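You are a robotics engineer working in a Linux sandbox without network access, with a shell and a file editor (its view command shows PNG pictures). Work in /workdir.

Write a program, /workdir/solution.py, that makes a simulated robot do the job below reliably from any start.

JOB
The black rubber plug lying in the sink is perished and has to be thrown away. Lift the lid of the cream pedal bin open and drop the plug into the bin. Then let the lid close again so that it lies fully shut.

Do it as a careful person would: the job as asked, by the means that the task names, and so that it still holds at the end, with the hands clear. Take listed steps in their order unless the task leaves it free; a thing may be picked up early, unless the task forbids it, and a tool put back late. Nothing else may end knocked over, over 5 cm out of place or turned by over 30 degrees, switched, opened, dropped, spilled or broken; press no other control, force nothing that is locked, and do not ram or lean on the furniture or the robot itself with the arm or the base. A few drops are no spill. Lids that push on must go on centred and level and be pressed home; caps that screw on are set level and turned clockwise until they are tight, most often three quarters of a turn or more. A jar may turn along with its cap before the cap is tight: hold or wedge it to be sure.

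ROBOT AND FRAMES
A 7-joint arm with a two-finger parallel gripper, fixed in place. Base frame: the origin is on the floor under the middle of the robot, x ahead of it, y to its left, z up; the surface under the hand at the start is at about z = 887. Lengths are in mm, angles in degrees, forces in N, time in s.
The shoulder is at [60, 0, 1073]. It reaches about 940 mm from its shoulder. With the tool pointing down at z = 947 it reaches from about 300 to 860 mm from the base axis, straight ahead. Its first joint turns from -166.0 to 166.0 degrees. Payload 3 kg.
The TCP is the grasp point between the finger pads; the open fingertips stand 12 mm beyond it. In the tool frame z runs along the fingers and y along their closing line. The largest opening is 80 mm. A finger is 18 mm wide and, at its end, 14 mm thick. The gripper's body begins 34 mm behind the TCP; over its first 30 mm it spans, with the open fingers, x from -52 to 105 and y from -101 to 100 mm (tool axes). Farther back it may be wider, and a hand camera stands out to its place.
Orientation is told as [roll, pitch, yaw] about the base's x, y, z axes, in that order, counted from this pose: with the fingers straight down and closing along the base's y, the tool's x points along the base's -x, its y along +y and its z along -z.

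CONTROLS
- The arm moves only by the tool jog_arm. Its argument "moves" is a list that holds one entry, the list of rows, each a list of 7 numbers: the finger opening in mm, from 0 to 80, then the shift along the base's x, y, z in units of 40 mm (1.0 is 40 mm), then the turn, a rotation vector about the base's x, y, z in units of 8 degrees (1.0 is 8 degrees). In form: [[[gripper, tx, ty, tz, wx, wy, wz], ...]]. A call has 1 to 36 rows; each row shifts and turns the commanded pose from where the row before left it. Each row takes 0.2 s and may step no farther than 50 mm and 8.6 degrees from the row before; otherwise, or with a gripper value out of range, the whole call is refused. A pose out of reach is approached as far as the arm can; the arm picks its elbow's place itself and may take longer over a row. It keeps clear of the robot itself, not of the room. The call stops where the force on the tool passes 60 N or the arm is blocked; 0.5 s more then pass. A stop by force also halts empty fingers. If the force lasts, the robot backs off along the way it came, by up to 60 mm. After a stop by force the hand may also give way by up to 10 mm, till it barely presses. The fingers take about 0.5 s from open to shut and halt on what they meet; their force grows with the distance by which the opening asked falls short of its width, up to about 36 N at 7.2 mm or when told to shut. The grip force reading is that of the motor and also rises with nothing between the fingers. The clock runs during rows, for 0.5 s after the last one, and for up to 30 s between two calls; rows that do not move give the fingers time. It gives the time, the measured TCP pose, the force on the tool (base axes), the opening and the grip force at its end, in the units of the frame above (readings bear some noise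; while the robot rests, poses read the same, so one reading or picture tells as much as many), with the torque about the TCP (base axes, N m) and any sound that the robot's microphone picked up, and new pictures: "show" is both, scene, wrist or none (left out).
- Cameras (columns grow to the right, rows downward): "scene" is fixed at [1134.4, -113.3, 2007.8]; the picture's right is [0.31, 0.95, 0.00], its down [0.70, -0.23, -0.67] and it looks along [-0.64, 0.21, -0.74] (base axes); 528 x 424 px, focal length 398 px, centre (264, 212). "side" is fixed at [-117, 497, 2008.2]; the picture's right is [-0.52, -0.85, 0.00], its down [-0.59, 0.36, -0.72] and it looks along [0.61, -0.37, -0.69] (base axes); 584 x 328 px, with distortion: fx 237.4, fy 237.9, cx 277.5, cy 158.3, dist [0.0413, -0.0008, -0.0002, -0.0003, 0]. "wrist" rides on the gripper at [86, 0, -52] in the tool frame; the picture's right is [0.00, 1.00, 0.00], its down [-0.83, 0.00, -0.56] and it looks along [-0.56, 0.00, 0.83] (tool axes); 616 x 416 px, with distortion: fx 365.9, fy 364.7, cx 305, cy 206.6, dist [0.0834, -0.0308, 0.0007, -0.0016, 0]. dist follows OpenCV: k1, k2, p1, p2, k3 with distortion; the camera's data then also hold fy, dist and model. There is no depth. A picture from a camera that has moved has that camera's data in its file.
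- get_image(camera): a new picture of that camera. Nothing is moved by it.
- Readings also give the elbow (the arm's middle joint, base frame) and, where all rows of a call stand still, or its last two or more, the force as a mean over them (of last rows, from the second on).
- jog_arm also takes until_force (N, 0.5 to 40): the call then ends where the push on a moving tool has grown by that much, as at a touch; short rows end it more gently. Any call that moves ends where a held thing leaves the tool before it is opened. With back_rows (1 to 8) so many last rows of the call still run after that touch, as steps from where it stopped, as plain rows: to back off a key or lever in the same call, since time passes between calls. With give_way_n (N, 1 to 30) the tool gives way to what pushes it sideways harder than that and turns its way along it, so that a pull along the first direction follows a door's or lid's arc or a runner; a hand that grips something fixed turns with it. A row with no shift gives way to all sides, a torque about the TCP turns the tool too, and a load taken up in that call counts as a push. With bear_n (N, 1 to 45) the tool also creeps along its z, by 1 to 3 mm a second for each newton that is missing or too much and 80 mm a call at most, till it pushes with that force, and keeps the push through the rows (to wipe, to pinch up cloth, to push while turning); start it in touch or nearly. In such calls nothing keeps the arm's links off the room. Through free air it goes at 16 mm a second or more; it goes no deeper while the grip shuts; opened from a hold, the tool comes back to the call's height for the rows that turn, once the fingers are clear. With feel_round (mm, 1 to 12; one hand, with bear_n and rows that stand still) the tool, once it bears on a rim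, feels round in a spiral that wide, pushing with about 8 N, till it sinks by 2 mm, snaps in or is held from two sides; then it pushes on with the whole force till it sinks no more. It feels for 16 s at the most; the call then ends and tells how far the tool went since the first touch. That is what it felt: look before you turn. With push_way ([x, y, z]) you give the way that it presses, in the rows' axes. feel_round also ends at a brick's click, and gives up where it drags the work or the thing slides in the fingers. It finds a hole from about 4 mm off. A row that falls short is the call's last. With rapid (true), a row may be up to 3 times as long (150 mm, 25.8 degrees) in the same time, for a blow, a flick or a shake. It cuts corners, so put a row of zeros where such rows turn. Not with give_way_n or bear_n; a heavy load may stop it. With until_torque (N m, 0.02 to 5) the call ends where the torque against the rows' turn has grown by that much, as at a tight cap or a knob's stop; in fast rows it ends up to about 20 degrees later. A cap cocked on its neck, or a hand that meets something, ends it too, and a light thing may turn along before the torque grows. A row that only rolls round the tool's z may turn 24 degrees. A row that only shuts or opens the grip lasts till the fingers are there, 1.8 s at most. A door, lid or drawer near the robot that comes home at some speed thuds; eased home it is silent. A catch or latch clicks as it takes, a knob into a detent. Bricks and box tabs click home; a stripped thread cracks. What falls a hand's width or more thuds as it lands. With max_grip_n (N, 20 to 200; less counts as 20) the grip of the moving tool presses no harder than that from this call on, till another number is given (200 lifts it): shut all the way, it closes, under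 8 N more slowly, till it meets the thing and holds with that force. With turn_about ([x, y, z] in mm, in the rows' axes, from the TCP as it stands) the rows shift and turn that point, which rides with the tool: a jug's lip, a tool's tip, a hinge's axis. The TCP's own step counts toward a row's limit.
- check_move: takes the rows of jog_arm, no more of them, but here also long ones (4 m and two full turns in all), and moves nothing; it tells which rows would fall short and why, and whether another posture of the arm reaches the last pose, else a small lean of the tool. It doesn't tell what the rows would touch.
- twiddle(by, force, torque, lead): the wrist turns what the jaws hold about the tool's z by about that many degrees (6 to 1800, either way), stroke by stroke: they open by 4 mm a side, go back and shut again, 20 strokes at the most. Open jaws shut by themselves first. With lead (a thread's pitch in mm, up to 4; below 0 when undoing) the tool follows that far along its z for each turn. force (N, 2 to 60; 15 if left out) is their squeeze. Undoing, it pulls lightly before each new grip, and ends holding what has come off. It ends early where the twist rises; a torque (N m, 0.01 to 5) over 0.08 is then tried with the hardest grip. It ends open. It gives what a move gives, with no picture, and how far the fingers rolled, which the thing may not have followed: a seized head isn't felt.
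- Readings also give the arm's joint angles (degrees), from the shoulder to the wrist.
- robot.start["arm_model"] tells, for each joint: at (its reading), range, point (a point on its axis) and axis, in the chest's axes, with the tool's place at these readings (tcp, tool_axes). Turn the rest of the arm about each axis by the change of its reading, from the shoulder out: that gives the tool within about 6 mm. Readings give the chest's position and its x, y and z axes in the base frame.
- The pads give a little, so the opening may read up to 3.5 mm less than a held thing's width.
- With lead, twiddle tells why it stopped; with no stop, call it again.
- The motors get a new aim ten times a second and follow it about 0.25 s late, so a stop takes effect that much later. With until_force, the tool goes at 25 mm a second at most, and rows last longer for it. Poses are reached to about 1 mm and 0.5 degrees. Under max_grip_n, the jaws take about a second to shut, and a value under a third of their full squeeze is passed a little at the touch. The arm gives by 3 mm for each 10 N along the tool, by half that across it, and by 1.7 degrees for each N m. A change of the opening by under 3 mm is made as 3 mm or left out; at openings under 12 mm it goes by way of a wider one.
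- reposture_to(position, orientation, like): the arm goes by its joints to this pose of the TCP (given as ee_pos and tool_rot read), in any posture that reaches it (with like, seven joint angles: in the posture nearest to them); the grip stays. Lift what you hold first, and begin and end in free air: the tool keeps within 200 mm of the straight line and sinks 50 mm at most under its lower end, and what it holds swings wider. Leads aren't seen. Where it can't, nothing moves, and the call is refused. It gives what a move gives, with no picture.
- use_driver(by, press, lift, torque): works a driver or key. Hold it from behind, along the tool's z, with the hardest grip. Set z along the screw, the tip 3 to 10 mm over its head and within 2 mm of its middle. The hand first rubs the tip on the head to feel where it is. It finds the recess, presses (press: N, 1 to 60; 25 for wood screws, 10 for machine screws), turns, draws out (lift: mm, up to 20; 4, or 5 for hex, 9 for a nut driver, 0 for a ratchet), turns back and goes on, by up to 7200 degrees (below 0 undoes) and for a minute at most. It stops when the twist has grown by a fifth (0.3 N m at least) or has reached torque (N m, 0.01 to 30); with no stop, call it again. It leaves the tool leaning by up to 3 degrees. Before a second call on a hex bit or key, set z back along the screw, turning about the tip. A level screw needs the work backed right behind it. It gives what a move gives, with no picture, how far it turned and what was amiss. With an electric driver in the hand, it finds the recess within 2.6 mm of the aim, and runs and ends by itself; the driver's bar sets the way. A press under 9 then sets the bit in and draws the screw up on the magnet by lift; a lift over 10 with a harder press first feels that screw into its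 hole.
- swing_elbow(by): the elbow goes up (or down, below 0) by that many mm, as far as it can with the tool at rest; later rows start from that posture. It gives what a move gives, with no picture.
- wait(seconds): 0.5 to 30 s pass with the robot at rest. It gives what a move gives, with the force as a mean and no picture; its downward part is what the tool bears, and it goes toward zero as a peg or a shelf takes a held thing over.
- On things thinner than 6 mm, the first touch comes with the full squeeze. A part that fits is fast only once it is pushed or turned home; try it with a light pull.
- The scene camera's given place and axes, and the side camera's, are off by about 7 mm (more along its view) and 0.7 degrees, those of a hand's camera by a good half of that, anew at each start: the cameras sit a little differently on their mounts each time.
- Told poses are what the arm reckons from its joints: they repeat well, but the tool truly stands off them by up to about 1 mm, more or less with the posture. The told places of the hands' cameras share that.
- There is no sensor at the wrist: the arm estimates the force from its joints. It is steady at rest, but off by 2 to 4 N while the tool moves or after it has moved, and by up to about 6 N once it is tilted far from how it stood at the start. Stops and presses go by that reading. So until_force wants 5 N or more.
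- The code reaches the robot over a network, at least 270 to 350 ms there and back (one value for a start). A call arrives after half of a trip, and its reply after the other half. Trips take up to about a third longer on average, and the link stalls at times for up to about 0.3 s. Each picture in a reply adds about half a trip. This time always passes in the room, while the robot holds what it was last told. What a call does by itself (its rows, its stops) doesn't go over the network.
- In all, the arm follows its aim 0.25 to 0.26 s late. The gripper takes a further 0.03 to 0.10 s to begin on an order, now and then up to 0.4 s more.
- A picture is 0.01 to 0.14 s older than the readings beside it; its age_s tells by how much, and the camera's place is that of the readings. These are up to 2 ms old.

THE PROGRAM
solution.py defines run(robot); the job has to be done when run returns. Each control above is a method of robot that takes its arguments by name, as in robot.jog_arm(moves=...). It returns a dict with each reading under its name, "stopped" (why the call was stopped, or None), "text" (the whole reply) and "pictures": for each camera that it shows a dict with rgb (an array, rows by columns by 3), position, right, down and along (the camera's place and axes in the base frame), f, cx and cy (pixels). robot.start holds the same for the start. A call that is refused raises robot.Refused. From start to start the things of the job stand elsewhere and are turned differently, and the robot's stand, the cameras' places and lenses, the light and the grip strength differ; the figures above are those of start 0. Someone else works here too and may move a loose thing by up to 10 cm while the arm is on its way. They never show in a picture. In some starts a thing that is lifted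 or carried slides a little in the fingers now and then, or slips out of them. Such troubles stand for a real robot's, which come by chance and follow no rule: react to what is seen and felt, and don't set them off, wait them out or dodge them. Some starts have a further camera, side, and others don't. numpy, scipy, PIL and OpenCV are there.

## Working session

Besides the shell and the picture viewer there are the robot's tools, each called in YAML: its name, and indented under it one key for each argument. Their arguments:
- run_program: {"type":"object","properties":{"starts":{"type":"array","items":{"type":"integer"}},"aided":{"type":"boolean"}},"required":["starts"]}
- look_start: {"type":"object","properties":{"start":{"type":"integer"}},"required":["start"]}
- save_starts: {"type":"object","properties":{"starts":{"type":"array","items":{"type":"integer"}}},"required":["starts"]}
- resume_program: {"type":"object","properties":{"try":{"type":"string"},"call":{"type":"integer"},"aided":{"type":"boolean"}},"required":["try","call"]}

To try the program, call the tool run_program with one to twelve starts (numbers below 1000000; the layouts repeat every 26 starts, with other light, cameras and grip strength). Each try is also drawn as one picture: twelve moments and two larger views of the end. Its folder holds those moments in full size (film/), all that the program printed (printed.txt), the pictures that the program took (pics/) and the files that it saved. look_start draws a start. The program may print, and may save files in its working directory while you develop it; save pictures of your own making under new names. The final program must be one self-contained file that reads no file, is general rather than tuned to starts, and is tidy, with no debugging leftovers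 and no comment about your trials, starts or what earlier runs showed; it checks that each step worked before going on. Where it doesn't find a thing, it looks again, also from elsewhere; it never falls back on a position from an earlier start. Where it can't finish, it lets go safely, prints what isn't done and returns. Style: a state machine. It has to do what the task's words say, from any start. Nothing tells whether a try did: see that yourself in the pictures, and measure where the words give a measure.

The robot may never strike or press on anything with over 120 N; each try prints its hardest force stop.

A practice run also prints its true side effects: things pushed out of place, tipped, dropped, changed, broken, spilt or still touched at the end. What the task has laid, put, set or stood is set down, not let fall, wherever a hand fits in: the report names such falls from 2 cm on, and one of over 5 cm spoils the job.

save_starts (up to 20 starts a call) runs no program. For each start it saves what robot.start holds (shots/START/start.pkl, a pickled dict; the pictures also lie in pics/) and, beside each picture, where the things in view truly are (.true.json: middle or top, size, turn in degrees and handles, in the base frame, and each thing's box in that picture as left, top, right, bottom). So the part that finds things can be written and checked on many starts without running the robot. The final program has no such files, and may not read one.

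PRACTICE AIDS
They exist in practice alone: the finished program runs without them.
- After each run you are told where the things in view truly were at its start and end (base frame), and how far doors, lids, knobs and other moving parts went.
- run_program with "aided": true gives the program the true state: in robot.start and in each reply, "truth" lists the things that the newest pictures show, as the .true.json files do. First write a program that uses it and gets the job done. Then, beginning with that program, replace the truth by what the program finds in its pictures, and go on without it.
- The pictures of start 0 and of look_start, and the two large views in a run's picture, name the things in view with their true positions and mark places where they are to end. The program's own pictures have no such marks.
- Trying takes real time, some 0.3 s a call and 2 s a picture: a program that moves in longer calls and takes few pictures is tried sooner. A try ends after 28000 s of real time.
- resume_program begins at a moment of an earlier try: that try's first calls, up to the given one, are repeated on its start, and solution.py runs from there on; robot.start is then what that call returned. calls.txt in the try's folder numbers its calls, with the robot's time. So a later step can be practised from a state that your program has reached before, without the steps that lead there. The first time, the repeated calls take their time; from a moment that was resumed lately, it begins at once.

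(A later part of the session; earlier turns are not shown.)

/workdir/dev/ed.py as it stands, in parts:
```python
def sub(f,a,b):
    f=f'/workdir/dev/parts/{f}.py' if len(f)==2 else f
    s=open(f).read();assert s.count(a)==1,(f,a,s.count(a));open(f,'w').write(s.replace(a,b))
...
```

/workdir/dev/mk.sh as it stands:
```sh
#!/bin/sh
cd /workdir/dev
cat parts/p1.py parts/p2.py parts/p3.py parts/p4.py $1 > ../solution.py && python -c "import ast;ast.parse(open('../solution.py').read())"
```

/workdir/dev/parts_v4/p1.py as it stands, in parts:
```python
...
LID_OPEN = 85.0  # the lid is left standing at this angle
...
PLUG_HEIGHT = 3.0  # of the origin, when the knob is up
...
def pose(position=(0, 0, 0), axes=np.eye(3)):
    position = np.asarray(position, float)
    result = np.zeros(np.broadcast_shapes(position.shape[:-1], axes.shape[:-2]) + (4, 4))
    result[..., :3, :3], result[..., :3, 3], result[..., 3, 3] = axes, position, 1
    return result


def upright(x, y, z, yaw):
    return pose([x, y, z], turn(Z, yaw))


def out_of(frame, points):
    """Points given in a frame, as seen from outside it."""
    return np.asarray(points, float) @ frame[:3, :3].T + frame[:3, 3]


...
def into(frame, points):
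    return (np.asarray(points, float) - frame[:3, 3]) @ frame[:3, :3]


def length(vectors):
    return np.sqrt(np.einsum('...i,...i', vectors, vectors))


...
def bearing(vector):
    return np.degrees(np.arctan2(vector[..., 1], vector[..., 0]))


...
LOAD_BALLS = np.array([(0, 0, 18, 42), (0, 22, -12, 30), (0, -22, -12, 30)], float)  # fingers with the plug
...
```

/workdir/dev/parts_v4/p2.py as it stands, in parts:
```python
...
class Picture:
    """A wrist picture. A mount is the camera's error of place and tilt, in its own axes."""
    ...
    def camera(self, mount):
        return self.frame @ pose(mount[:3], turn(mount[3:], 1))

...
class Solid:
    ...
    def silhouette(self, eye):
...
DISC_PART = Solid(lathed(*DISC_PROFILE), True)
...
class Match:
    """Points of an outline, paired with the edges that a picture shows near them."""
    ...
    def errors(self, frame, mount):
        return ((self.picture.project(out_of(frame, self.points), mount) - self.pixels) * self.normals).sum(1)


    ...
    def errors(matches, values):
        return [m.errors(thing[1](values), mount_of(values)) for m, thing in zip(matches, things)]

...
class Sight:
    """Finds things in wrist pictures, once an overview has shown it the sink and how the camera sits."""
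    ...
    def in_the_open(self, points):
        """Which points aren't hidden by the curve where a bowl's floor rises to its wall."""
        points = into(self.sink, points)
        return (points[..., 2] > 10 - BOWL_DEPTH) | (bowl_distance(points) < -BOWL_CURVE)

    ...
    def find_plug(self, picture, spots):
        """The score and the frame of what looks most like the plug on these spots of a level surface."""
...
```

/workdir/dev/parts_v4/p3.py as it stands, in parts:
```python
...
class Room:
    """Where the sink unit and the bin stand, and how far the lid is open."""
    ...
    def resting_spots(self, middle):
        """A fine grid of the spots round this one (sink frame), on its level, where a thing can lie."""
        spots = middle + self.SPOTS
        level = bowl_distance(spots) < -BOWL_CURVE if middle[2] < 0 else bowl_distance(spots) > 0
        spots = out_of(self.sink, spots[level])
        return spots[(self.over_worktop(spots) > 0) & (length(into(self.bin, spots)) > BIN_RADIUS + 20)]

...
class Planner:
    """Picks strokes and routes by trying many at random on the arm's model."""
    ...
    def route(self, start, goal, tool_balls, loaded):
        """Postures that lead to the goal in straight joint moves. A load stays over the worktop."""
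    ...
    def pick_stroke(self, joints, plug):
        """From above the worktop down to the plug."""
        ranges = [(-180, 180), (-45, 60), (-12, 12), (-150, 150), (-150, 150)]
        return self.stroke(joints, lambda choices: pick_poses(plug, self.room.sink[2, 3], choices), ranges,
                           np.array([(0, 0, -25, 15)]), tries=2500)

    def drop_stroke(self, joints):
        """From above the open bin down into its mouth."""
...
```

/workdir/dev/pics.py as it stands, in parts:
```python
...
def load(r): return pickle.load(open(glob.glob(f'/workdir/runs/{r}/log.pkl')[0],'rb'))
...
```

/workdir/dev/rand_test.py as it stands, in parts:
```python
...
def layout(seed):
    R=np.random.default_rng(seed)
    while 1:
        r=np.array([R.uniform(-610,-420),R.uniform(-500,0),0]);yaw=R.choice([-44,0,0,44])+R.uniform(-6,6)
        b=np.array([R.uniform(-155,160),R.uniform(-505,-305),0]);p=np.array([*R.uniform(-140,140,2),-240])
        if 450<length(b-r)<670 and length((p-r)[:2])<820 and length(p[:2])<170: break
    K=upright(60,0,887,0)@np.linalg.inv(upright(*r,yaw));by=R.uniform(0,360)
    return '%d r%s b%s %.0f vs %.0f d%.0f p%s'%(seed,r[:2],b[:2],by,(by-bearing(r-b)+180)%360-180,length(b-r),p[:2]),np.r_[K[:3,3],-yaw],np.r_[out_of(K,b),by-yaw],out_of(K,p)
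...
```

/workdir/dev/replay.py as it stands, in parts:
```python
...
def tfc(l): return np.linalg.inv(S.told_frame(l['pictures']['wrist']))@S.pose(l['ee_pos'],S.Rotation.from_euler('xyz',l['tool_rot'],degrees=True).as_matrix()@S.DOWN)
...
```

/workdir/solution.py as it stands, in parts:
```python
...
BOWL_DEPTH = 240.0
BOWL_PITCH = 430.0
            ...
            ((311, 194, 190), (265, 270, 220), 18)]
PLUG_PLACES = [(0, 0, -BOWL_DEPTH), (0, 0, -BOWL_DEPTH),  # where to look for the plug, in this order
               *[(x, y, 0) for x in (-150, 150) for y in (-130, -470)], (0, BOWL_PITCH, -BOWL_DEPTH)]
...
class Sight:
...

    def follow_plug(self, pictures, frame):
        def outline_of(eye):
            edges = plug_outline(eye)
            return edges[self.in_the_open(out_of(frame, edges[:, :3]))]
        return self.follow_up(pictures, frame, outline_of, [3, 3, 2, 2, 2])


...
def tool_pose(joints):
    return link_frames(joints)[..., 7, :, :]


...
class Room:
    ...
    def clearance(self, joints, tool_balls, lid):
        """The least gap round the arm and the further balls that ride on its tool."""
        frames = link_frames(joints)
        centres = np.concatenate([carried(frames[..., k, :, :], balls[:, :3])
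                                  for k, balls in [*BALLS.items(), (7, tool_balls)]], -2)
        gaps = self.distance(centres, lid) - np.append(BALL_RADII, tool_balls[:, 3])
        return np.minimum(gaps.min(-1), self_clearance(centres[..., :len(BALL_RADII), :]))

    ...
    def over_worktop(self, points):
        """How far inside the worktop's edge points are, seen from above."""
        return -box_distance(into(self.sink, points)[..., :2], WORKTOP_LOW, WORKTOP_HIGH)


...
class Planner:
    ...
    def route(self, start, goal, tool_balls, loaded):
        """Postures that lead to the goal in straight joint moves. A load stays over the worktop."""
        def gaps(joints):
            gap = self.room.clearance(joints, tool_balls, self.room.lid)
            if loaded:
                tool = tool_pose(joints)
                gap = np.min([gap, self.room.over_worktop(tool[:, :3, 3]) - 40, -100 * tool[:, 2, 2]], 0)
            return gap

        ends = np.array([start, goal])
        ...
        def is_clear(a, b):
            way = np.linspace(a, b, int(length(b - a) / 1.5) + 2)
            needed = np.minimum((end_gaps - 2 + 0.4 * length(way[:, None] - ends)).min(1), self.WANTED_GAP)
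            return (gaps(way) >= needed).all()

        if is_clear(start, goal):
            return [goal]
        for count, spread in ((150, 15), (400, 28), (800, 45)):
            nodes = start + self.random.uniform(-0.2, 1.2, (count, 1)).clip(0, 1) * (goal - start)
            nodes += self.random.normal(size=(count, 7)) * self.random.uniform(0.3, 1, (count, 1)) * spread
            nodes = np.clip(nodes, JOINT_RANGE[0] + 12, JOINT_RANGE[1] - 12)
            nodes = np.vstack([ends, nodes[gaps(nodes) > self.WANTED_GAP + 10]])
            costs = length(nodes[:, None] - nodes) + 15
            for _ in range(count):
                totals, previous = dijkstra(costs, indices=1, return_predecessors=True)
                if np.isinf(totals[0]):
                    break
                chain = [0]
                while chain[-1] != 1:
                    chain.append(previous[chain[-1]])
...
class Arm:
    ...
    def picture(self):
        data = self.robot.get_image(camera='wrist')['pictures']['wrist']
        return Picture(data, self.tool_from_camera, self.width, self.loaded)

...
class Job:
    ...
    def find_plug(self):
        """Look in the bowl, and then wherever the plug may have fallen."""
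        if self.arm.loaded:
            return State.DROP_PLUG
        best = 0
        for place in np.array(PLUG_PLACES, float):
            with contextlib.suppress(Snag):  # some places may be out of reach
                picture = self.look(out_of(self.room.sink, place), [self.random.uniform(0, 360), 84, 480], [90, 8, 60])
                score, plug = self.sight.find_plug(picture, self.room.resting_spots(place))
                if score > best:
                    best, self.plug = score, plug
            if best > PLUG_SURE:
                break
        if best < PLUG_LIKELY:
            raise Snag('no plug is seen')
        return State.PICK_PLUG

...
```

```bash
cd /workdir/dev && cat > sc4.py <<'E'
from bin_eval import *
out=[]
for d in sorted(glob.glob('/workdir/runs/01[567]*')):
    D=pickle.load(open(d+'/log.pkl','rb'));L=D['log']
    if D['sink'] is None: continue
    TC=tfc(L[0][2])
    s=S.Sight.__new__(S.Sight);s.values=np.r_[D['mount'],D['sink'][:3,3],S.bearing(D['sink'][:3,0])];room=S.Room(D['sink'],S.pose([0,0,-999]),0)
    for i,(n,k,l,w) in enumerate(L):
        if isinstance(l,dict) and 'grip_width' in l: wd=l['grip_width']
        if n!='get_image' or w not in('find_plug',) or wd<25 and wd>1: continue
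        T=[t for t in l.get('truth') or [] if 'plug' in t['name'] and t['centre'][2]>500]
        if not T: continue
        T=T[0];p=S.Picture(l['pictures']['wrist'],TC,wd,False);c=S.into(s.sink,T['centre'])
        sp=room.resting_spots(np.array([0,0,-240.]) if c[2]<-50 else np.array([c[0]+10,c[1]+10,0]))
        sc,f=s.find_plug(p,sp)
        ed=S.DISC_PART.silhouette(S.into(f,p.camera(s.mount)[:3,3]));ed=ed[s.in_the_open(S.out_of(f,ed[:,:3]))]
        m=S.Match(p,ed,f,s.mount,3);e=abs(m.errors(f,s.mount))
        err=S.length((S.out_of(f,S.Z*11.5)-T['centre'])[:2])
        print(d[14:],i,'tilt',T['tilt'],c.round(),'sc %.2f err %.0f t%.0f'%(sc,err,np.degrees(np.arccos(f[2,2]))),'med %.2f sh %.2f'%(np.median(e) if len(e) else 9,(e<.5).sum()/max(m.expected,1)))
        out.append(dict(kind='drop',run=d,name=i,p=p,s=s,spots=sp,tilt=T['tilt'],centre=T['centre']))
pickle.dump(out,open('drop_pl.pkl','wb'))
E
OMP_NUM_THREADS=1 python3 sc4.py
```

```text
015_start39 36 tilt 0 [ 126. -109. -225.] sc 1.00 err 3 t1 med 0.17 sh 0.97
015_start39 72 tilt 0 [  47.  105. -225.] sc 1.00 err 2 t1 med 0.25 sh 0.98
015_start40 36 tilt 0 [ 122.  -73. -225.] sc 1.00 err 2 t1 med 0.19 sh 1.00
015_start40 60 tilt 114 [   0. -163. -213.] sc 0.70 err 4 t26 med 0.66 sh 0.37
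015_start40 92 tilt 17 [ 140.   93. -217.] sc 0.99 err 2 t23 med 0.36 sh 0.57
015_start40 105 tilt 15 [ 138.   93. -218.] sc 0.98 err 5 t2 med 0.31 sh 0.80
015_start40 117 tilt 12 [ 136.   94. -219.] sc 1.00 err 4 t3 med 0.26 sh 0.70
015_start40 129 tilt 7 [ 133.   93. -222.] sc 0.67 err 3 t2 med 0.23 sh 0.91
015_start40 140 tilt 7 [ 133.   93. -222.] sc 1.00 err 4 t3 med 0.24 sh 0.97
015_start40 152 tilt 0 [ 131.   93. -225.] sc 1.00 err 2 t2 med 0.19 sh 1.00
015_start42 40 tilt 0 [ -83.   99. -225.] sc 0.94 err 2 t0 med 0.11 sh 0.95
015_start42 71 tilt 0 [  29.   76. -225.] sc 1.00 err 2 t1 med 0.14 sh 1.00
015_start42 101 tilt 136 [ -25.  148. -224.] sc 0.93 err 2 t27 med 0.33 sh 0.71
015_start42 103 tilt 136 [ -25.  148. -224.] sc 0.87 err 1 t135 med 0.50 sh 0.47
015_start42 113 tilt 136 [ -25.  148. -224.] sc 0.81 err 1 t135 med 0.46 sh 0.50
015_start42 115 tilt 136 [ -25.  148. -224.] sc 0.89 err 2 t27 med 0.76 sh 0.32
015_start42 125 tilt 136 [ -25.  148. -224.] sc 0.95 err 14 t133 med 0.26 sh 0.73
015_start42 127 tilt 136 [ -25.  148. -224.] sc 0.91 err 1 t28 med 0.54 sh 0.42
015_start42 136 tilt 136 [ -25.  148. -224.] sc 0.70 err 3 t134 med 0.46 sh 0.55
015_start42 138 tilt 136 [ -25.  148. -224.] sc 0.91 err 2 t27 med 0.41 sh 0.58
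015_start42 140 tilt 136 [ -25.  148. -224.] sc 0.74 err 3 t135 med 0.46 sh 0.51
015_start42 150 tilt 136 [ -25.  148. -224.] sc 0.91 err 1 t25 med 0.29 sh 0.74
015_start45 38 tilt 0 [  23.   63. -225.] sc 0.97 err 1 t0 med 0.19 sh 0.85
015_start45 66 tilt 0 [   9.   58. -225.] sc 0.96 err 1 t0 med 0.21 sh 0.98
015_start45 92 tilt 136 [  20. -117. -223.] sc 0.83 err 17 t26 med 1.12 sh 0.25
015_start46 43 tilt 0 [  31.   98. -225.] sc 1.00 err 0 t1 med 0.20 sh 1.00
015_start46 69 tilt 0 [-136.  -98. -225.] sc 1.00 err 3 t1 med 0.15 sh 1.00
015_start46 92 tilt 0 [-148.   89. -225.] sc 0.99 err 2 t1 med 0.11 sh 0.97
015_start47 40 tilt 0 [-127.   63. -225.] sc 1.00 err 1 t1 med 0.19 sh 0.97
015_start47 49 tilt 0 [ -76.    1. -225.] sc 1.00 err 1 t1 med 0.19 sh 1.00
016_start103 40 tilt 0 [ -61.   26. -226.] sc 1.00 err 1 t1 med 0.30 sh 0.85
016_start103 79 tilt 32 [  28.  152. -213.] sc 0.82 err 4 t24 med 0.18 sh 0.64
016_start103 81 tilt 32 [  28.  152. -213.] sc 0.76 err 5 t24 med 0.31 sh 0.57
016_start103 84 tilt 32 [  28.  152. -213.] sc 0.98 err 13 t0 med 0.19 sh 0.73
016_start103 87 tilt 32 [  28.  152. -213.] sc 0.29 err 315 t0 med 0.85 sh 0.15
016_start103 92 tilt 32 [  28.  152. -213.] sc 0.76 err 6 t23 med 0.40 sh 0.54
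016_start103 101 tilt 32 [  28.  152. -213.] sc 0.02 err 347 t24 med 0.47 sh 0.33
016_start103 110 tilt 32 [  28.  152. -213.] sc 0.16 err 78 t1 med 1.90 sh 0.11
016_start103 125 tilt 31 [  27.  151. -213.] sc 0.75 err 11 t0 med 0.27 sh 0.75
016_start103 127 tilt 31 [  27.  151. -213.] sc 0.91 err 11 t1 med 0.23 sh 0.67
016_start103 140 tilt 31 [  28.  151. -213.] sc 0.71 err 3 t25 med 0.24 sh 0.62
016_start103 142 tilt 31 [  28.  151. -213.] sc 0.81 err 11 t0 med 0.37 sh 0.60
016_start103 144 tilt 31 [  28.  151. -213.] sc 0.91 err 13 t0 med 0.23 sh 0.71
016_start103 147 tilt 31 [  28.  151. -213.] sc 0.33 err 162 t23 med 0.57 sh 0.29
016_start103 151 tilt 31 [  28.  151. -213.] sc 0.79 err 5 t25 med 0.32 sh 0.56
016_start103 159 tilt 31 [  28.  151. -213.] sc 0.09 err 317 t24 med 0.86 sh 0.29
016_start103 175 tilt 31 [  28.  151. -213.] sc 0.80 err 12 t0 med 0.26 sh 0.67
016_start103 189 tilt 31 [  29.  151. -213.] sc 0.94 err 11 t1 med 0.21 sh 0.70
016_start103 202 tilt 31 [  29.  151. -213.] sc 0.82 err 2 t26 med 0.17 sh 0.62
016_start103 204 tilt 31 [  29.  151. -213.] sc 0.89 err 10 t0 med 0.20 sh 0.65
016_start103 217 tilt 30 [  29.  150. -213.] sc 0.98 err 11 t0 med 0.24 sh 0.62
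016_start103 256 tilt 0 [-179.   98. -226.] sc 0.48 err 200 t135 med 0.55 sh 0.28
016_start103 258 tilt 0 [-179.   98. -226.] sc 0.48 err 210 t133 med 0.43 sh 0.45
016_start103 261 tilt 0 [-179.   98. -226.] sc 1.00 err 3 t0 med 0.08 sh 1.00
016_start103 265 tilt 0 [-179.   98. -226.] sc 0.48 err 431 t0 med 0.81 sh 0.11
016_start103 272 tilt 0 [-179.   98. -226.] sc 0.66 err 210 t134 med 0.36 sh 0.56
016_start103 275 tilt 0 [-179.   98. -226.] sc 0.00 err 237 t0 med 9.00 sh 0.00
016_start103 288 tilt 0 [-179.   98. -226.] sc 0.55 err 204 t135 med 0.50 sh 0.30
016_start103 291 tilt 0 [-179.   98. -226.] sc 0.44 err 201 t134 med 0.76 sh 0.31
016_start103 293 tilt 0 [-179.   98. -226.] sc 1.00 err 3 t1 med 0.10 sh 0.93
016_start103 297 tilt 0 [-179.   98. -226.] sc 0.26 err 277 t0 med 0.94 sh 0.14
016_start103 304 tilt 0 [-179.   98. -226.] sc 0.52 err 214 t24 med 0.80 sh 0.37
016_start103 311 tilt 0 [-179.   98. -226.] sc 0.11 err 447 t24 med 1.66 sh 0.18
016_start103 324 tilt 0 [-179.   98. -226.] sc 1.00 err 0 t1 med 0.11 sh 0.91
016_start103 326 tilt 0 [-179.   98. -226.] sc 1.00 err 1 t0 med 0.16 sh 0.95
016_start30 38 tilt 0 [ -19.  125. -226.] sc 1.00 err 1 t2 med 0.20 sh 0.95
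016_start30 49 tilt 0 [  68.  103. -226.] sc 1.00 err 1 t2 med 0.29 sh 0.90
016_start30 86 tilt 0 [  82. -114. -226.] sc 1.00 err 3 t1 med 0.26 sh 1.00
016_start30 123 tilt 0 [-171.  110. -226.] sc 0.49 err 218 t133 med 0.40 sh 0.44
016_start30 125 tilt 0 [-171.  110. -226.] sc 0.49 err 218 t133 med 0.35 sh 0.51
016_start30 127 tilt 0 [-171.  110. -226.] sc 1.00 err 1 t1 med 0.26 sh 0.89
016_start30 129 tilt 0 [-171.  110. -226.] sc 0.16 err 433 t0 med 9.00 sh 0.00
016_start30 132 tilt 0 [-171.  110. -226.] sc 0.61 err 210 t133 med 0.88 sh 0.29
016_start30 134 tilt 0 [-171.  110. -226.] sc 0.00 err 249 t0 med 9.00 sh 0.00
016_start30 139 tilt 0 [-171.  110. -226.] sc 0.27 err 333 t1 med 0.84 sh 0.18
016_start30 143 tilt 0 [-171.  110. -226.] sc 1.00 err 1 t2 med 0.11 sh 0.92
016_start30 186 tilt 0 [ -12.  132. -226.] sc 1.00 err 0 t2 med 0.26 sh 0.95
016_start32 36 tilt 0 [ -88.  102. -226.] sc 0.99 err 1 t0 med 0.09 sh 1.00
016_start32 79 tilt 49 [-185.    5. -207.] sc 0.50 err 176 t133 med 0.41 sh 0.40
016_start32 81 tilt 49 [-185.    5. -207.] sc 0.47 err 189 t134 med 0.49 sh 0.38
016_start32 84 tilt 49 [-185.    5. -207.] sc 0.60 err 18 t133 med 0.32 sh 0.54
016_start32 86 tilt 49 [-185.    5. -207.] sc 0.26 err 261 t24 med 0.90 sh 0.08
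016_start32 89 tilt 49 [-185.    5. -207.] sc 0.61 err 194 t132 med 0.50 sh 0.45
016_start32 91 tilt 49 [-185.    5. -207.] sc 0.12 err 325 t0 med 9.00 sh 0.00
016_start32 95 tilt 49 [-185.    5. -207.] sc 0.11 err 256 t24 med 0.91 sh 0.10
016_start32 99 tilt 49 [-185.    5. -207.] sc 0.43 err 197 t28 med 0.42 sh 0.38
016_start32 101 tilt 49 [-185.    5. -207.] sc 0.43 err 203 t134 med 0.44 sh 0.45
016_start32 104 tilt 49 [-185.    5. -207.] sc 0.75 err 16 t133 med 0.23 sh 0.72
016_start32 106 tilt 49 [-185.    5. -207.] sc 0.44 err 6 t24 med 1.33 sh 0.14
016_start32 109 tilt 49 [-185.    5. -207.] sc 0.51 err 195 t133 med 1.01 sh 0.32
016_start32 118 tilt 49 [-185.    5. -207.] sc 0.08 err 154 t0 med 1.33 sh 0.09
016_start32 127 tilt 49 [-185.    5. -207.] sc 0.13 err 384 t24 med 0.44 sh 0.11
016_start32 131 tilt 49 [-185.    5. -207.] sc 0.43 err 186 t135 med 0.46 sh 0.35
016_start32 133 tilt 49 [-185.    5. -207.] sc 0.50 err 193 t134 med 0.68 sh 0.30
016_start32 136 tilt 49 [-185.    5. -207.] sc 0.67 err 17 t133 med 0.20 sh 0.67
016_start32 138 tilt 49 [-185.    5. -207.] sc 0.45 err 18 t134 med 0.52 sh 0.25
016_start32 141 tilt 49 [-185.    5. -207.] sc 0.49 err 187 t134 med 1.22 sh 0.27
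016_start32 145 tilt 49 [-185.    5. -207.] sc 0.19 err 298 t24 med 9.00 sh 0.00
016_start32 149 tilt 49 [-185.    5. -207.] sc 0.14 err 383 t24 med 0.56 sh 0.11
016_start32 152 tilt 49 [-185.    5. -207.] sc 0.41 err 203 t133 med 0.34 sh 0.50
016_start32 154 tilt 49 [-185.    5. -207.] sc 0.49 err 177 t134 med 0.40 sh 0.45
016_start32 157 tilt 49 [-185.    5. -207.] sc 0.64 err 17 t133 med 0.34 sh 0.52
016_start32 159 tilt 49 [-185.    5. -207.] sc 0.03 err 396 t0 med 9.00 sh 0.00
016_start32 162 tilt 49 [-185.    5. -207.] sc 0.45 err 194 t24 med 0.75 sh 0.43
016_start32 171 tilt 49 [-185.    5. -207.] sc 0.20 err 275 t133 med 0.33 sh 0.29
016_start32 181 tilt 49 [-185.    5. -207.] sc 0.17 err 184 t24 med 0.72 sh 0.33
016_start32 184 tilt 49 [-185.    5. -207.] sc 0.51 err 17 t1 med 0.61 sh 0.43
016_start32 186 tilt 49 [-185.    5. -207.] sc 0.60 err 8 t135 med 1.02 sh 0.20
016_start32 189 tilt 49 [-185.    5. -207.] sc 0.60 err 18 t133 med 0.17 sh 0.72
016_start32 191 tilt 49 [-185.    5. -207.] sc 0.27 err 147 t1 med 1.21 sh 0.10
016_start32 194 tilt 49 [-185.    5. -207.] sc 0.59 err 176 t134 med 0.40 sh 0.58
016_start32 201 tilt 49 [-185.    5. -207.] sc 0.45 err 254 t134 med 1.15 sh 0.12
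016_start32 218 tilt 49 [-185.    5. -207.] sc 0.81 err 16 t132 med 0.28 sh 0.67
016_start32 220 tilt 49 [-185.    5. -207.] sc 0.79 err 15 t135 med 0.73 sh 0.15
016_start32 223 tilt 49 [-185.    5. -207.] sc 0.67 err 16 t133 med 0.35 sh 0.62
016_start32 225 tilt 49 [-185.    5. -207.] sc 0.32 err 184 t133 med 0.77 sh 0.33
016_start32 228 tilt 49 [-185.    5. -207.] sc 0.88 err 10 t134 med 0.98 sh 0.14
016_start32 237 tilt 49 [-185.    5. -207.] sc 0.17 err 173 t0 med 1.05 sh 0.10
016_start32 246 tilt 49 [-185.    5. -207.] sc 0.15 err 381 t0 med 9.00 sh 0.00
016_start32 249 tilt 49 [-185.    5. -207.] sc 0.73 err 16 t133 med 0.69 sh 0.32
016_start32 251 tilt 49 [-185.    5. -207.] sc 0.48 err 18 t1 med 0.50 sh 0.47
016_start32 254 tilt 49 [-185.    5. -207.] sc 0.61 err 14 t133 med 0.40 sh 0.60
016_start32 256 tilt 49 [-185.    5. -207.] sc 0.25 err 261 t134 med 0.83 sh 0.17
016_start32 260 tilt 49 [-185.    5. -207.] sc 0.87 err 16 t134 med 0.49 sh 0.46
016_start32 268 tilt 49 [-185.    5. -207.] sc 0.18 err 255 t0 med 0.80 sh 0.14
016_start32 277 tilt 49 [-185.    5. -207.] sc 0.09 err 217 t24 med 1.21 sh 0.09
016_start32 286 tilt 49 [-185.    5. -207.] sc 0.45 err 17 t1 med 0.33 sh 0.85
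016_start32 288 tilt 49 [-185.    5. -207.] sc 0.48 err 16 t1 med 0.68 sh 0.47
016_start32 291 tilt 49 [-185.    5. -207.] sc 0.76 err 16 t133 med 0.15 sh 0.72
016_start32 293 tilt 49 [-185.    5. -207.] sc 0.36 err 287 t24 med 0.63 sh 0.19
016_start32 296 tilt 49 [-185.    5. -207.] sc 0.92 err 16 t134 med 0.67 sh 0.35
016_start32 299 tilt 49 [-185.    5. -207.] sc 0.23 err 300 t0 med 9.00 sh 0.00
016_start32 302 tilt 49 [-185.    5. -207.] sc 0.09 err 379 t0 med 9.00 sh 0.00
016_start32 313 tilt 49 [-185.    5. -207.] sc 0.89 err 16 t131 med 0.26 sh 0.72
016_start32 315 tilt 49 [-185.    5. -207.] sc 0.82 err 16 t132 med 0.17 sh 0.75
016_start32 318 tilt 49 [-185.    5. -207.] sc 0.63 err 17 t134 med 0.16 sh 0.68
016_start32 320 tilt 49 [-185.    5. -207.] sc 0.24 err 171 t24 med 1.01 sh 0.14
016_start32 323 tilt 49 [-185.    5. -207.] sc 0.77 err 16 t134 med 0.50 sh 0.42
016_start32 326 tilt 49 [-185.    5. -207.] sc 0.16 err 253 t24 med 0.45 sh 0.19
016_start32 330 tilt 49 [-185.    5. -207.] sc 0.08 err 386 t0 med 9.00 sh 0.00
016_start32 334 tilt 49 [-185.    5. -207.] sc 0.81 err 16 t133 med 0.20 sh 0.71
016_start32 336 tilt 49 [-185.    5. -207.] sc 0.59 err 16 t133 med 0.25 sh 0.84
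016_start32 339 tilt 49 [-185.    5. -207.] sc 0.73 err 16 t133 med 0.13 sh 0.68
016_start32 341 tilt 49 [-185.    5. -207.] sc 0.43 err 185 t24 med 0.64 sh 0.24
016_start32 344 tilt 49 [-185.    5. -207.] sc 0.94 err 15 t133 med 0.57 sh 0.40
016_start32 346 tilt 49 [-185.    5. -207.] sc 0.12 err 328 t0 med 9.00 sh 0.00
016_start32 349 tilt 49 [-185.    5. -207.] sc 0.09 err 371 t24 med 0.97 sh 0.09
016_start32 352 tilt 49 [-185.    5. -207.] sc 0.84 err 16 t134 med 0.51 sh 0.36
016_start32 354 tilt 49 [-185.    5. -207.] sc 0.75 err 16 t132 med 0.21 sh 0.67
016_start32 357 tilt 49 [-185.    5. -207.] sc 0.44 err 7 t24 med 0.62 sh 0.35
016_start32 360 tilt 49 [-185.    5. -207.] sc 0.10 err 109 t0 med 0.54 sh 0.27
016_start32 363 tilt 49 [-185.    5. -207.] sc 0.91 err 15 t134 med 0.45 sh 0.44
016_start32 366 tilt 49 [-185.    5. -207.] sc 0.20 err 244 t24 med 2.09 sh 0.09
016_start32 370 tilt 49 [-185.    5. -207.] sc 0.18 err 381 t0 med 9.00 sh 0.00
016_start36 39 tilt 0 [ -67.   68. -225.] sc 1.00 err 1 t1 med 0.23 sh 0.97
016_start36 77 tilt 0 [-178.  111. -225.] sc 1.00 err 2 t1 med 0.17 sh 0.95
016_start36 79 tilt 0 [-178.  111. -225.] sc 1.00 err 2 t1 med 0.10 sh 0.95
016_start36 81 tilt 0 [-178.  111. -225.] sc 1.00 err 2 t1 med 0.11 sh 1.00
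016_start36 83 tilt 0 [-178.  111. -225.] sc 0.52 err 211 t133 med 0.83 sh 0.19
016_start36 85 tilt 0 [-178.  111. -225.] sc 1.00 err 2 t1 med 0.16 sh 1.00
016_start36 87 tilt 0 [-178.  111. -225.] sc 1.00 err 2 t1 med 0.18 sh 1.00
016_start36 89 tilt 0 [-178.  111. -225.] sc 0.52 err 342 t1 med 0.37 sh 0.43
016_start36 91 tilt 0 [-178.  111. -225.] sc 1.00 err 2 t1 med 0.09 sh 1.00
016_start36 93 tilt 0 [-178.  111. -225.] sc 1.00 err 2 t1 med 0.13 sh 1.00
016_start36 95 tilt 0 [-178.  111. -225.] sc 0.49 err 197 t135 med 0.40 sh 0.45
016_start36 97 tilt 0 [-178.  111. -225.] sc 0.65 err 2 t1 med 0.13 sh 0.94
016_start36 100 tilt 0 [-178.  111. -225.] sc 1.00 err 2 t0 med 0.18 sh 1.00
016_start36 102 tilt 0 [-178.  111. -225.] sc 0.14 err 258 t0 med 1.09 sh 0.27
016_start36 105 tilt 0 [-178.  111. -225.] sc 0.53 err 208 t134 med 0.79 sh 0.33
016_start36 107 tilt 0 [-178.  111. -225.] sc 0.00 err 250 t0 med 9.00 sh 0.00
016_start36 110 tilt 0 [-178.  111. -225.] sc 0.12 err 76 t1 med 1.05 sh 0.00
016_start36 113 tilt 0 [-178.  111. -225.] sc 0.52 err 210 t134 med 0.52 sh 0.33
016_start36 115 tilt 0 [-178.  111. -225.] sc 0.50 err 209 t137 med 1.06 sh 0.22
016_start36 118 tilt 0 [-178.  111. -225.] sc 0.54 err 2 t0 med 0.16 sh 1.00
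016_start36 120 tilt 0 [-178.  111. -225.] sc 0.00 err 250 t0 med 9.00 sh 0.00
016_start36 122 tilt 0 [-178.  111. -225.] sc 0.63 err 200 t133 med 0.37 sh 0.56
016_start36 124 tilt 0 [-178.  111. -225.] sc 0.00 err 250 t0 med 9.00 sh 0.00
016_start36 128 tilt 0 [-178.  111. -225.] sc 0.11 err 275 t0 med 0.48 sh 0.11
016_start36 139 tilt 0 [-178.  111. -225.] sc 1.00 err 2 t1 med 0.13 sh 1.00
016_start36 143 tilt 0 [-178.  111. -225.] sc 1.00 err 2 t1 med 0.18 sh 0.95
017_start207 40 tilt 0 [ -61.   27. -226.] sc 0.99 err 1 t0 med 0.18 sh 0.98
017_start207 73 tilt 0 [   3.  134. -226.] sc 1.00 err 2 t1 med 0.11 sh 1.00
017_start207 111 tilt 0 [-211. -390.   14.] sc 0.02 err 277 t1 med 9.00 sh 0.00
017_start207 113 tilt 0 [-211. -390.   14.] sc 0.02 err 275 t0 med 9.00 sh 0.00
017_start207 116 tilt 0 [-211. -390.   14.] sc 1.00 err 1 t1 med 0.09 sh 1.00
017_start207 118 tilt 0 [-211. -390.   14.] sc 0.94 err 1 t0 med 0.10 sh 0.95
017_start207 148 tilt 136 [  94.  -32. -225.] sc 1.00 err 2 t134 med 0.18 sh 0.84
017_start33 39 tilt 0 [ -97.   89. -224.] sc 1.00 err 2 t1 med 0.14 sh 1.00
017_start33 50 tilt 0 [-151.   87. -224.] sc 1.00 err 2 t1 med 0.12 sh 1.00
017_start33 81 tilt 0 [  35.   63. -224.] sc 0.94 err 2 t0 med 0.24 sh 0.95
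017_start33 113 tilt 0 [  -3.   73. -224.] sc 0.96 err 2 t1 med 0.19 sh 1.00
017_start33 143 tilt 136 [  24.   40. -222.] sc 0.99 err 1 t135 med 0.34 sh 0.74
017_start34 39 tilt 0 [  41.   67. -226.] sc 1.00 err 3 t1 med 0.21 sh 1.00
017_start34 74 tilt 136 [ -45.   76. -224.] sc 1.00 err 1 t134 med 0.36 sh 0.71
017_start34 114 tilt 0 [-158. -349.   14.] sc 0.10 err 199 t25 med 0.90 sh 0.16
017_start34 116 tilt 0 [-158. -349.   14.] sc 0.09 err 203 t0 med 0.63 sh 0.23
017_start34 120 tilt 0 [-158. -349.   14.] sc 0.97 err 0 t1 med 0.20 sh 0.82
017_start34 161 tilt 22 [  58. -151. -215.] sc 1.00 err 7 t1 med 0.25 sh 0.86
017_start37 42 tilt 0 [  75.  -21. -225.] sc 0.99 err 1 t0 med 0.36 sh 0.95
017_start37 85 tilt 7 [   8.   14. -221.] sc 0.84 err 3 t2 med 0.13 sh 0.69
017_start37 121 tilt 0 [   5.   61. -225.] sc 0.98 err 0 t1 med 0.14 sh 0.98
017_start37 161 tilt 136 [ -81.  -57. -223.] sc 0.69 err 1 t136 med 0.39 sh 0.68
017_start37 175 tilt 136 [ -81.  -57. -223.] sc 0.67 err 1 t136 med 0.34 sh 0.74
017_start37 189 tilt 136 [ -81.  -57. -223.] sc 0.71 err 1 t136 med 0.27 sh 0.68
017_start41 37 tilt 0 [-112.   83. -226.] sc 1.00 err 1 t1 med 0.15 sh 1.00
017_start41 71 tilt 136 [ 130.  -57. -224.] sc 1.00 err 13 t132 med 0.27 sh 0.76
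017_start41 82 tilt 136 [ 130.  -57. -224.] sc 0.96 err 1 t135 med 0.17 sh 0.94
017_start41 96 tilt 136 [ 130.  -58. -224.] sc 0.89 err 1 t135 med 0.34 sh 0.73
017_start41 110 tilt 136 [ 130.  -58. -224.] sc 0.99 err 1 t135 med 0.22 sh 0.57
017_start41 124 tilt 136 [ 129.  -58. -224.] sc 0.99 err 0 t134 med 0.32 sh 0.66
017_start41 138 tilt 136 [ 129.  -58. -224.] sc 0.95 err 1 t135 med 0.37 sh 0.56
017_start41 179 tilt 136 [ -47.  -56. -224.] sc 0.95 err 13 t129 med 0.28 sh 0.79
017_start41 210 tilt 136 [-195. -414.   16.] sc 0.00 err 284 t0 med 9.00 sh 0.00
017_start41 212 tilt 136 [-195. -414.   16.] sc 0.00 err 275 t0 med 9.00 sh 0.00
017_start41 215 tilt 136 [-195. -414.   16.] sc 0.71 err 23 t133 med 1.09 sh 0.23
017_start41 217 tilt 136 [-195. -414.   16.] sc 0.97 err 13 t134 med 0.57 sh 0.38
017_start41 227 tilt 136 [-195. -414.   16.] sc 0.00 err 286 t0 med 9.00 sh 0.00
017_start41 229 tilt 136 [-195. -414.   16.] sc 0.01 err 305 t0 med 9.00 sh 0.00
017_start41 232 tilt 136 [-195. -414.   16.] sc 0.63 err 15 t134 med 0.71 sh 0.28
017_start41 234 tilt 136 [-195. -414.   16.] sc 1.00 err 1 t134 med 0.52 sh 0.46
```

```bash
cd /workdir/dev && cat ed.py && cat rand_test.py | head -60
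```

```text
def sub(f,a,b):
    f=f'/workdir/dev/parts/{f}.py' if len(f)==2 else f
    s=open(f).read();assert s.count(a)==1,(f,a,s.count(a));open(f,'w').write(s.replace(a,b))
def span(f,a,b,new):
    f=f'/workdir/dev/parts/{f}.py' if len(f)==2 else f
    s=open(f).read();i=s.index(a);j=s.index(b,i) if b else len(s);open(f,'w').write(s[:i]+new+s[j:])
from plan_test import *
def layout(seed):
    R=np.random.default_rng(seed)
    while 1:
        r=np.array([R.uniform(-610,-420),R.uniform(-500,0),0]);yaw=R.choice([-44,0,0,44])+R.uniform(-6,6)
        b=np.array([R.uniform(-155,160),R.uniform(-505,-305),0]);p=np.array([*R.uniform(-140,140,2),-240])
        if 450<length(b-r)<670 and length((p-r)[:2])<820 and length(p[:2])<170: break
    K=upright(60,0,887,0)@np.linalg.inv(upright(*r,yaw));by=R.uniform(0,360)
    return '%d r%s b%s %.0f vs %.0f d%.0f p%s'%(seed,r[:2],b[:2],by,(by-bearing(r-b)+180)%360-180,length(b-r),p[:2]),np.r_[K[:3,3],-yaw],np.r_[out_of(K,b),by-yaw],out_of(K,p)
if __name__=='__main__':
    for s in range(*map(int,sys.argv[1:])): test(*layout(s))
```

```bash
cd /workdir/dev && cat plan_test.py && python3 - <<'E'
from ed import *
sub('p1','''PLUG_PLACES = [(0, 0, -BOWL_DEPTH), (0, 0, -BOWL_DEPTH),  # where to look for the plug, in this order''',
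'''PLUG_PLACES = [*[(x, 0, -BOWL_DEPTH) for x in (0, -100, 100)],  # where to look for the plug, in this order''')
sub('p2','''    def follow_plug(self, pictures, frame):
''','''    def is_smooth(self, picture, frame):
        """Whether a disc's edge is cleanly round. That of a scourer, which is as dark and as wide, is frayed."""
        eye = into(frame, picture.camera(self.mount)[:3, 3])
        match = Match(picture, DISC_PART.silhouette(eye), frame, self.mount, 3)
        return (abs(match.errors(frame, self.mount)) < 0.5).sum() > 0.6 * max(match.expected, 20)

    def follow_plug(self, pictures, frame):
''')
sub('p4','''                if score > best:
                    best, self.plug = score, plug
''','''                if score > best and (place[1] < BOWL_PITCH or self.sight.is_smooth(picture, plug)):
                    best, self.plug = score, plug
''')
sub('p4','''"""Look in the bowl, and then wherever the plug may have fallen."""''',
'''"""Look in the first bowl, on the worktop and, more warily, in the bowl that the scourer is kept in."""''')
sub('p3','''            gap = self.room.clearance(joints, tool_balls, self.room.lid)
            if loaded:
                tool = tool_pose(joints)
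                gap = np.min([gap, self.room.over_worktop(tool[:, :3, 3]) - 40, -100 * tool[:, 2, 2]], 0)
            return gap
''','''            kinds = [self.room.clearance(joints, tool_balls, self.room.lid)]
            if loaded:
                tool = tool_pose(joints)
                kinds += [self.room.over_worktop(tool[:, :3, 3]) - 40, -100 * tool[:, 2, 2]]
            return np.stack(kinds, -1)
''')
sub('p3','''            needed = np.minimum((end_gaps - 2 + 0.4 * length(way[:, None] - ends)).min(1), self.WANTED_GAP)
            return (gaps(way) >= needed).all()
''','''            needed = (end_gaps - 2 + 0.4 * length(way[:, None] - ends)[..., None]).min(1)
            return (gaps(way) >= np.minimum(needed, self.WANTED_GAP)).all()
''')
sub('p3','nodes[gaps(nodes) > self.WANTED_GAP + 10]','nodes[gaps(nodes).min(1) > self.WANTED_GAP + 10]')
sub('p3','A load stays over the worktop."""','A load hangs down, over the worktop."""')
E
./mk.sh; awk 'length>120' ../solution.py
```

```text
import time,sys
from util import *
exec(''.join(open(f'parts/p{i}.py').read() for i in (1,2,3)))
np.set_printoptions(precision=0,suppress=True,linewidth=220)
LAY=pickle.load(open('lay.pkl','rb'))
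def track(room,st,lids=None,balls=Planner.NO_BALLS):
    q=st.joints;Q=[];g=[]
    for k,T in enumerate(st.poses):
        q,ok=solve(q,T,4);Q.append(q);g.append(room.clearance(q,balls,room.lid if lids is None else lids[k]))
    Q=np.array(Q);return Q,'gap %.0f slack %.0f'%(min(g),abs(Q[:,None]-JOINT_RANGE).min())
def test(name,k,b,p):
    room=Room(upright(*k),upright(*b),0);P=Planner(room,np.random.default_rng(0));q=np.array([0,-30,0,75,0,130,0.]);t=time.time();o=[name]
    def rt(q,st,load=False):
        r=P.route(q,st.joints,LOAD_BALLS if load else finger_balls(80),load);o.append('r%d'%len(r))
    try:
        st=P.lid_stroke(q,0,LID_OPEN);rt(q,st);an=np.linspace(0,LID_OPEN,len(st.poses)-3)
        Q,i=track(room,st,np.r_[0,an,an[-1],an[-1]]);o+=['LID',st.choice,i];q=Q[-1];room.lid=LID_OPEN
        st=P.pick_stroke(q,pose(p+Z*PLUG_HEIGHT));rt(q,st);Q,i=track(room,st);o+=['PICK',st.choice[1:3],i];q=Q[0]
        st=P.drop_stroke(q);rt(q,st,True);Q,i=track(room,st);o+=['DROP',st.choice[2:],i]
        q=Q[0];st=P.lid_stroke(q,LID_OPEN+2,0);rt(q,st);an=np.linspace(LID_OPEN+2,0,len(st.poses)-3)
        Q,i=track(room,st,np.r_[an[0],an,0,0]);o+=['\n  SHUT',st.choice,i,'%.1f'%lid_poses(room.bin,an,st.choice[None])[1][0]]
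    except Snag as e: o.append('FAIL '+str(e))
    print(*o,'%.0fs'%(time.time()-t),flush=True)
if __name__=='__main__':
    for s in range(int(sys.argv[1]),26,2): test(s,*LAY[s])
```

```bash
cd /workdir/dev && cat > route_test.py <<'E'
from rand_test import *
for s in range(*map(int,sys.argv[1:])):
    name,k,b,p=layout(s);R=np.random.default_rng(s)
    room=Room(upright(*k),upright(*b),LID_OPEN);P=Planner(room,np.random.default_rng(s));q=np.array([0,-30,0,75,0,130,0.])
    if s%2: p=out_of(room.sink,[R.uniform(-185,-100),R.uniform(-130,130),-240])
    try:
        st=P.pick_stroke(q,pose(p+Z*PLUG_HEIGHT));q=st.joints;w='drop';st2=P.drop_stroke(q)
    except Snag as e: print(s,'noplan',end=' | ');continue
    try: t=time.time();r=P.route(q,st2.joints,LOAD_BALLS,True);print(s,'r%d %.0fs ow%.0f'%(len(r),time.time()-t,room.over_worktop(st.poses[0,:3,3])),end=' | ',flush=True)
    except Snag as e: print(s,'ROUTEFAIL',room.over_worktop(st.poses[0,:3,3]),end=' | ')
E
export OMP_NUM_THREADS=1; (timeout 550 python3 route_test.py 0 70 > o0.txt &  timeout 550 python3 route_test.py 70 140 > o1.txt; wait); cat o0.txt o1.txt
```

```text
0 r2 0s ow299 | 1 r2 1s ow225 | 2 r2 0s ow219 | 3 r3 2s ow163 | 4 r2 4s ow227 | 5 r2 0s ow201 | 6 r3 2s ow260 | 7 r4 5s ow218 | 8 r2 0s ow235 | 9 r2 0s ow216 | 10 r2 0s ow264 | 11 r3 7s ow157 | 12 r2 0s ow254 | 13 r2 1s ow216 | 14 r2 0s ow236 | 15 r2 0s ow198 | 16 r2 0s ow243 | 17 r2 0s ow214 | 18 r2 0s ow208 | 19 r2 0s ow173 | 20 r2 0s ow284 | 21 r2 0s ow208 | 22 r2 0s ow308 | 23 r3 2s ow196 | 24 r3 4s ow234 | 25 noplan | 26 r2 0s ow267 | 27 r2 0s ow209 | 28 r2 1s ow279 | 29 r2 0s ow131 | 30 r2 0s ow274 | 31 r2 0s ow196 | 32 r3 5s ow245 | 33 r2 0s ow197 | 34 r2 0s ow301 | 35 r3 4s ow171 | 36 r2 0s ow285 | 37 r2 0s ow193 | 38 r2 0s ow225 | 39 r3 4s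 ow169 | 40 r3 2s ow308 | 41 r2 0s ow221 | 42 r3 3s ow246 | 43 r2 0s ow187 | 44 r4 2s ow221 | 45 r2 0s ow196 | 46 r2 0s ow305 | 47 r2 0s ow203 | 48 r3 4s ow280 | 49 r2 0s ow190 | 50 r2 0s ow219 | 51 r2 0s ow226 | 52 r2 0s ow243 | 53 r2 0s ow161 | 54 r2 0s ow265 | 55 r2 0s ow224 | 56 r3 1s ow282 | 57 r2 0s ow184 | 58 r3 1s ow298 | 59 r2 3s ow188 | 60 r2 0s ow197 | 61 r2 0s ow183 | 62 r3 8s ow290 | 63 r2 0s ow200 | 64 r2 0s ow219 | 65 r3 1s ow98 | 66 r2 0s ow218 | 67 r2 0s ow173 | 68 r3 2s ow296 | 69 r2 0s ow189 | 70 r2 0s ow268 | 71 r2 3s ow147 | 72 r2 0s ow296 | 73 r3 3s ow162 | 74 r2 0s ow189 | 75 r2 0s ow159 | 76 r2 0s ow306 | 77 r2 0s ow206 | 78 r3 2s ow281 | 79 r3 5s ow173 | 80 r3 3s ow309 | 81 r2 0s ow166 | 82 r2 0s ow257 | 83 r2 0s ow169 | 84 r2 0s ow262 | 85 r3 2s ow149 | 86 r2 0s ow223 | 87 r3 2s ow181 | 88 r2 0s ow233 | 89 r2 0s ow196 | 90 r2 0s ow303 | 91 r2 0s ow150 | 92 r3 1s ow228 | 93 r3 4s ow220 | 94 r2 0s ow311 | 95 r3 3s ow166 | 96 r2 0s ow228 | 97 r2 0s ow200 | 98 r2 0s ow271 | 99 r2 0s ow197 | 100 r3 1s ow300 | 101 r2 0s ow222 | 102 r2 0s ow242 | 103 r2 0s ow153 | 104 r3 2s ow238 | 105 r3 1s ow200 | 106 r2 0s ow265 | 107 r2 0s ow188 | 108 r2 0s ow292 | 109 r2 0s ow178 | 110 r3 2s ow277 | 111 r4 3s ow153 | 112 r2 0s ow221 | 113 r2 0s ow163 | 114 r3 3s ow293 | 115 r3 2s ow186 | 116 r2 0s ow266 | 117 r2 0s ow216 | 118 r3 2s ow301 | 119 r2 1s ow215 | 120 r2 0s ow300 | 121 r2 0s ow186 | 122 r3 3s ow263 | 123 ROUTEFAIL 243.7863539108385 | 124 r2 0s ow230 | 125 r2 0s ow199 | 126 r2 0s ow267 | 127 r2 0s ow141 | 128 r2 0s ow227 | 129 r3 7s ow180 | 130 r2 3s ow187 | 131 r2 0s ow198 | 132 r2 0s ow221 | 133 r2 1s ow219 | 134 r2 0s ow266 | 135 r3 2s ow203 | 136 r3 2s ow308 | 137 r3 0s ow223 | 138 r2 0s ow272 | 139 r2 0s ow178 | 
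```

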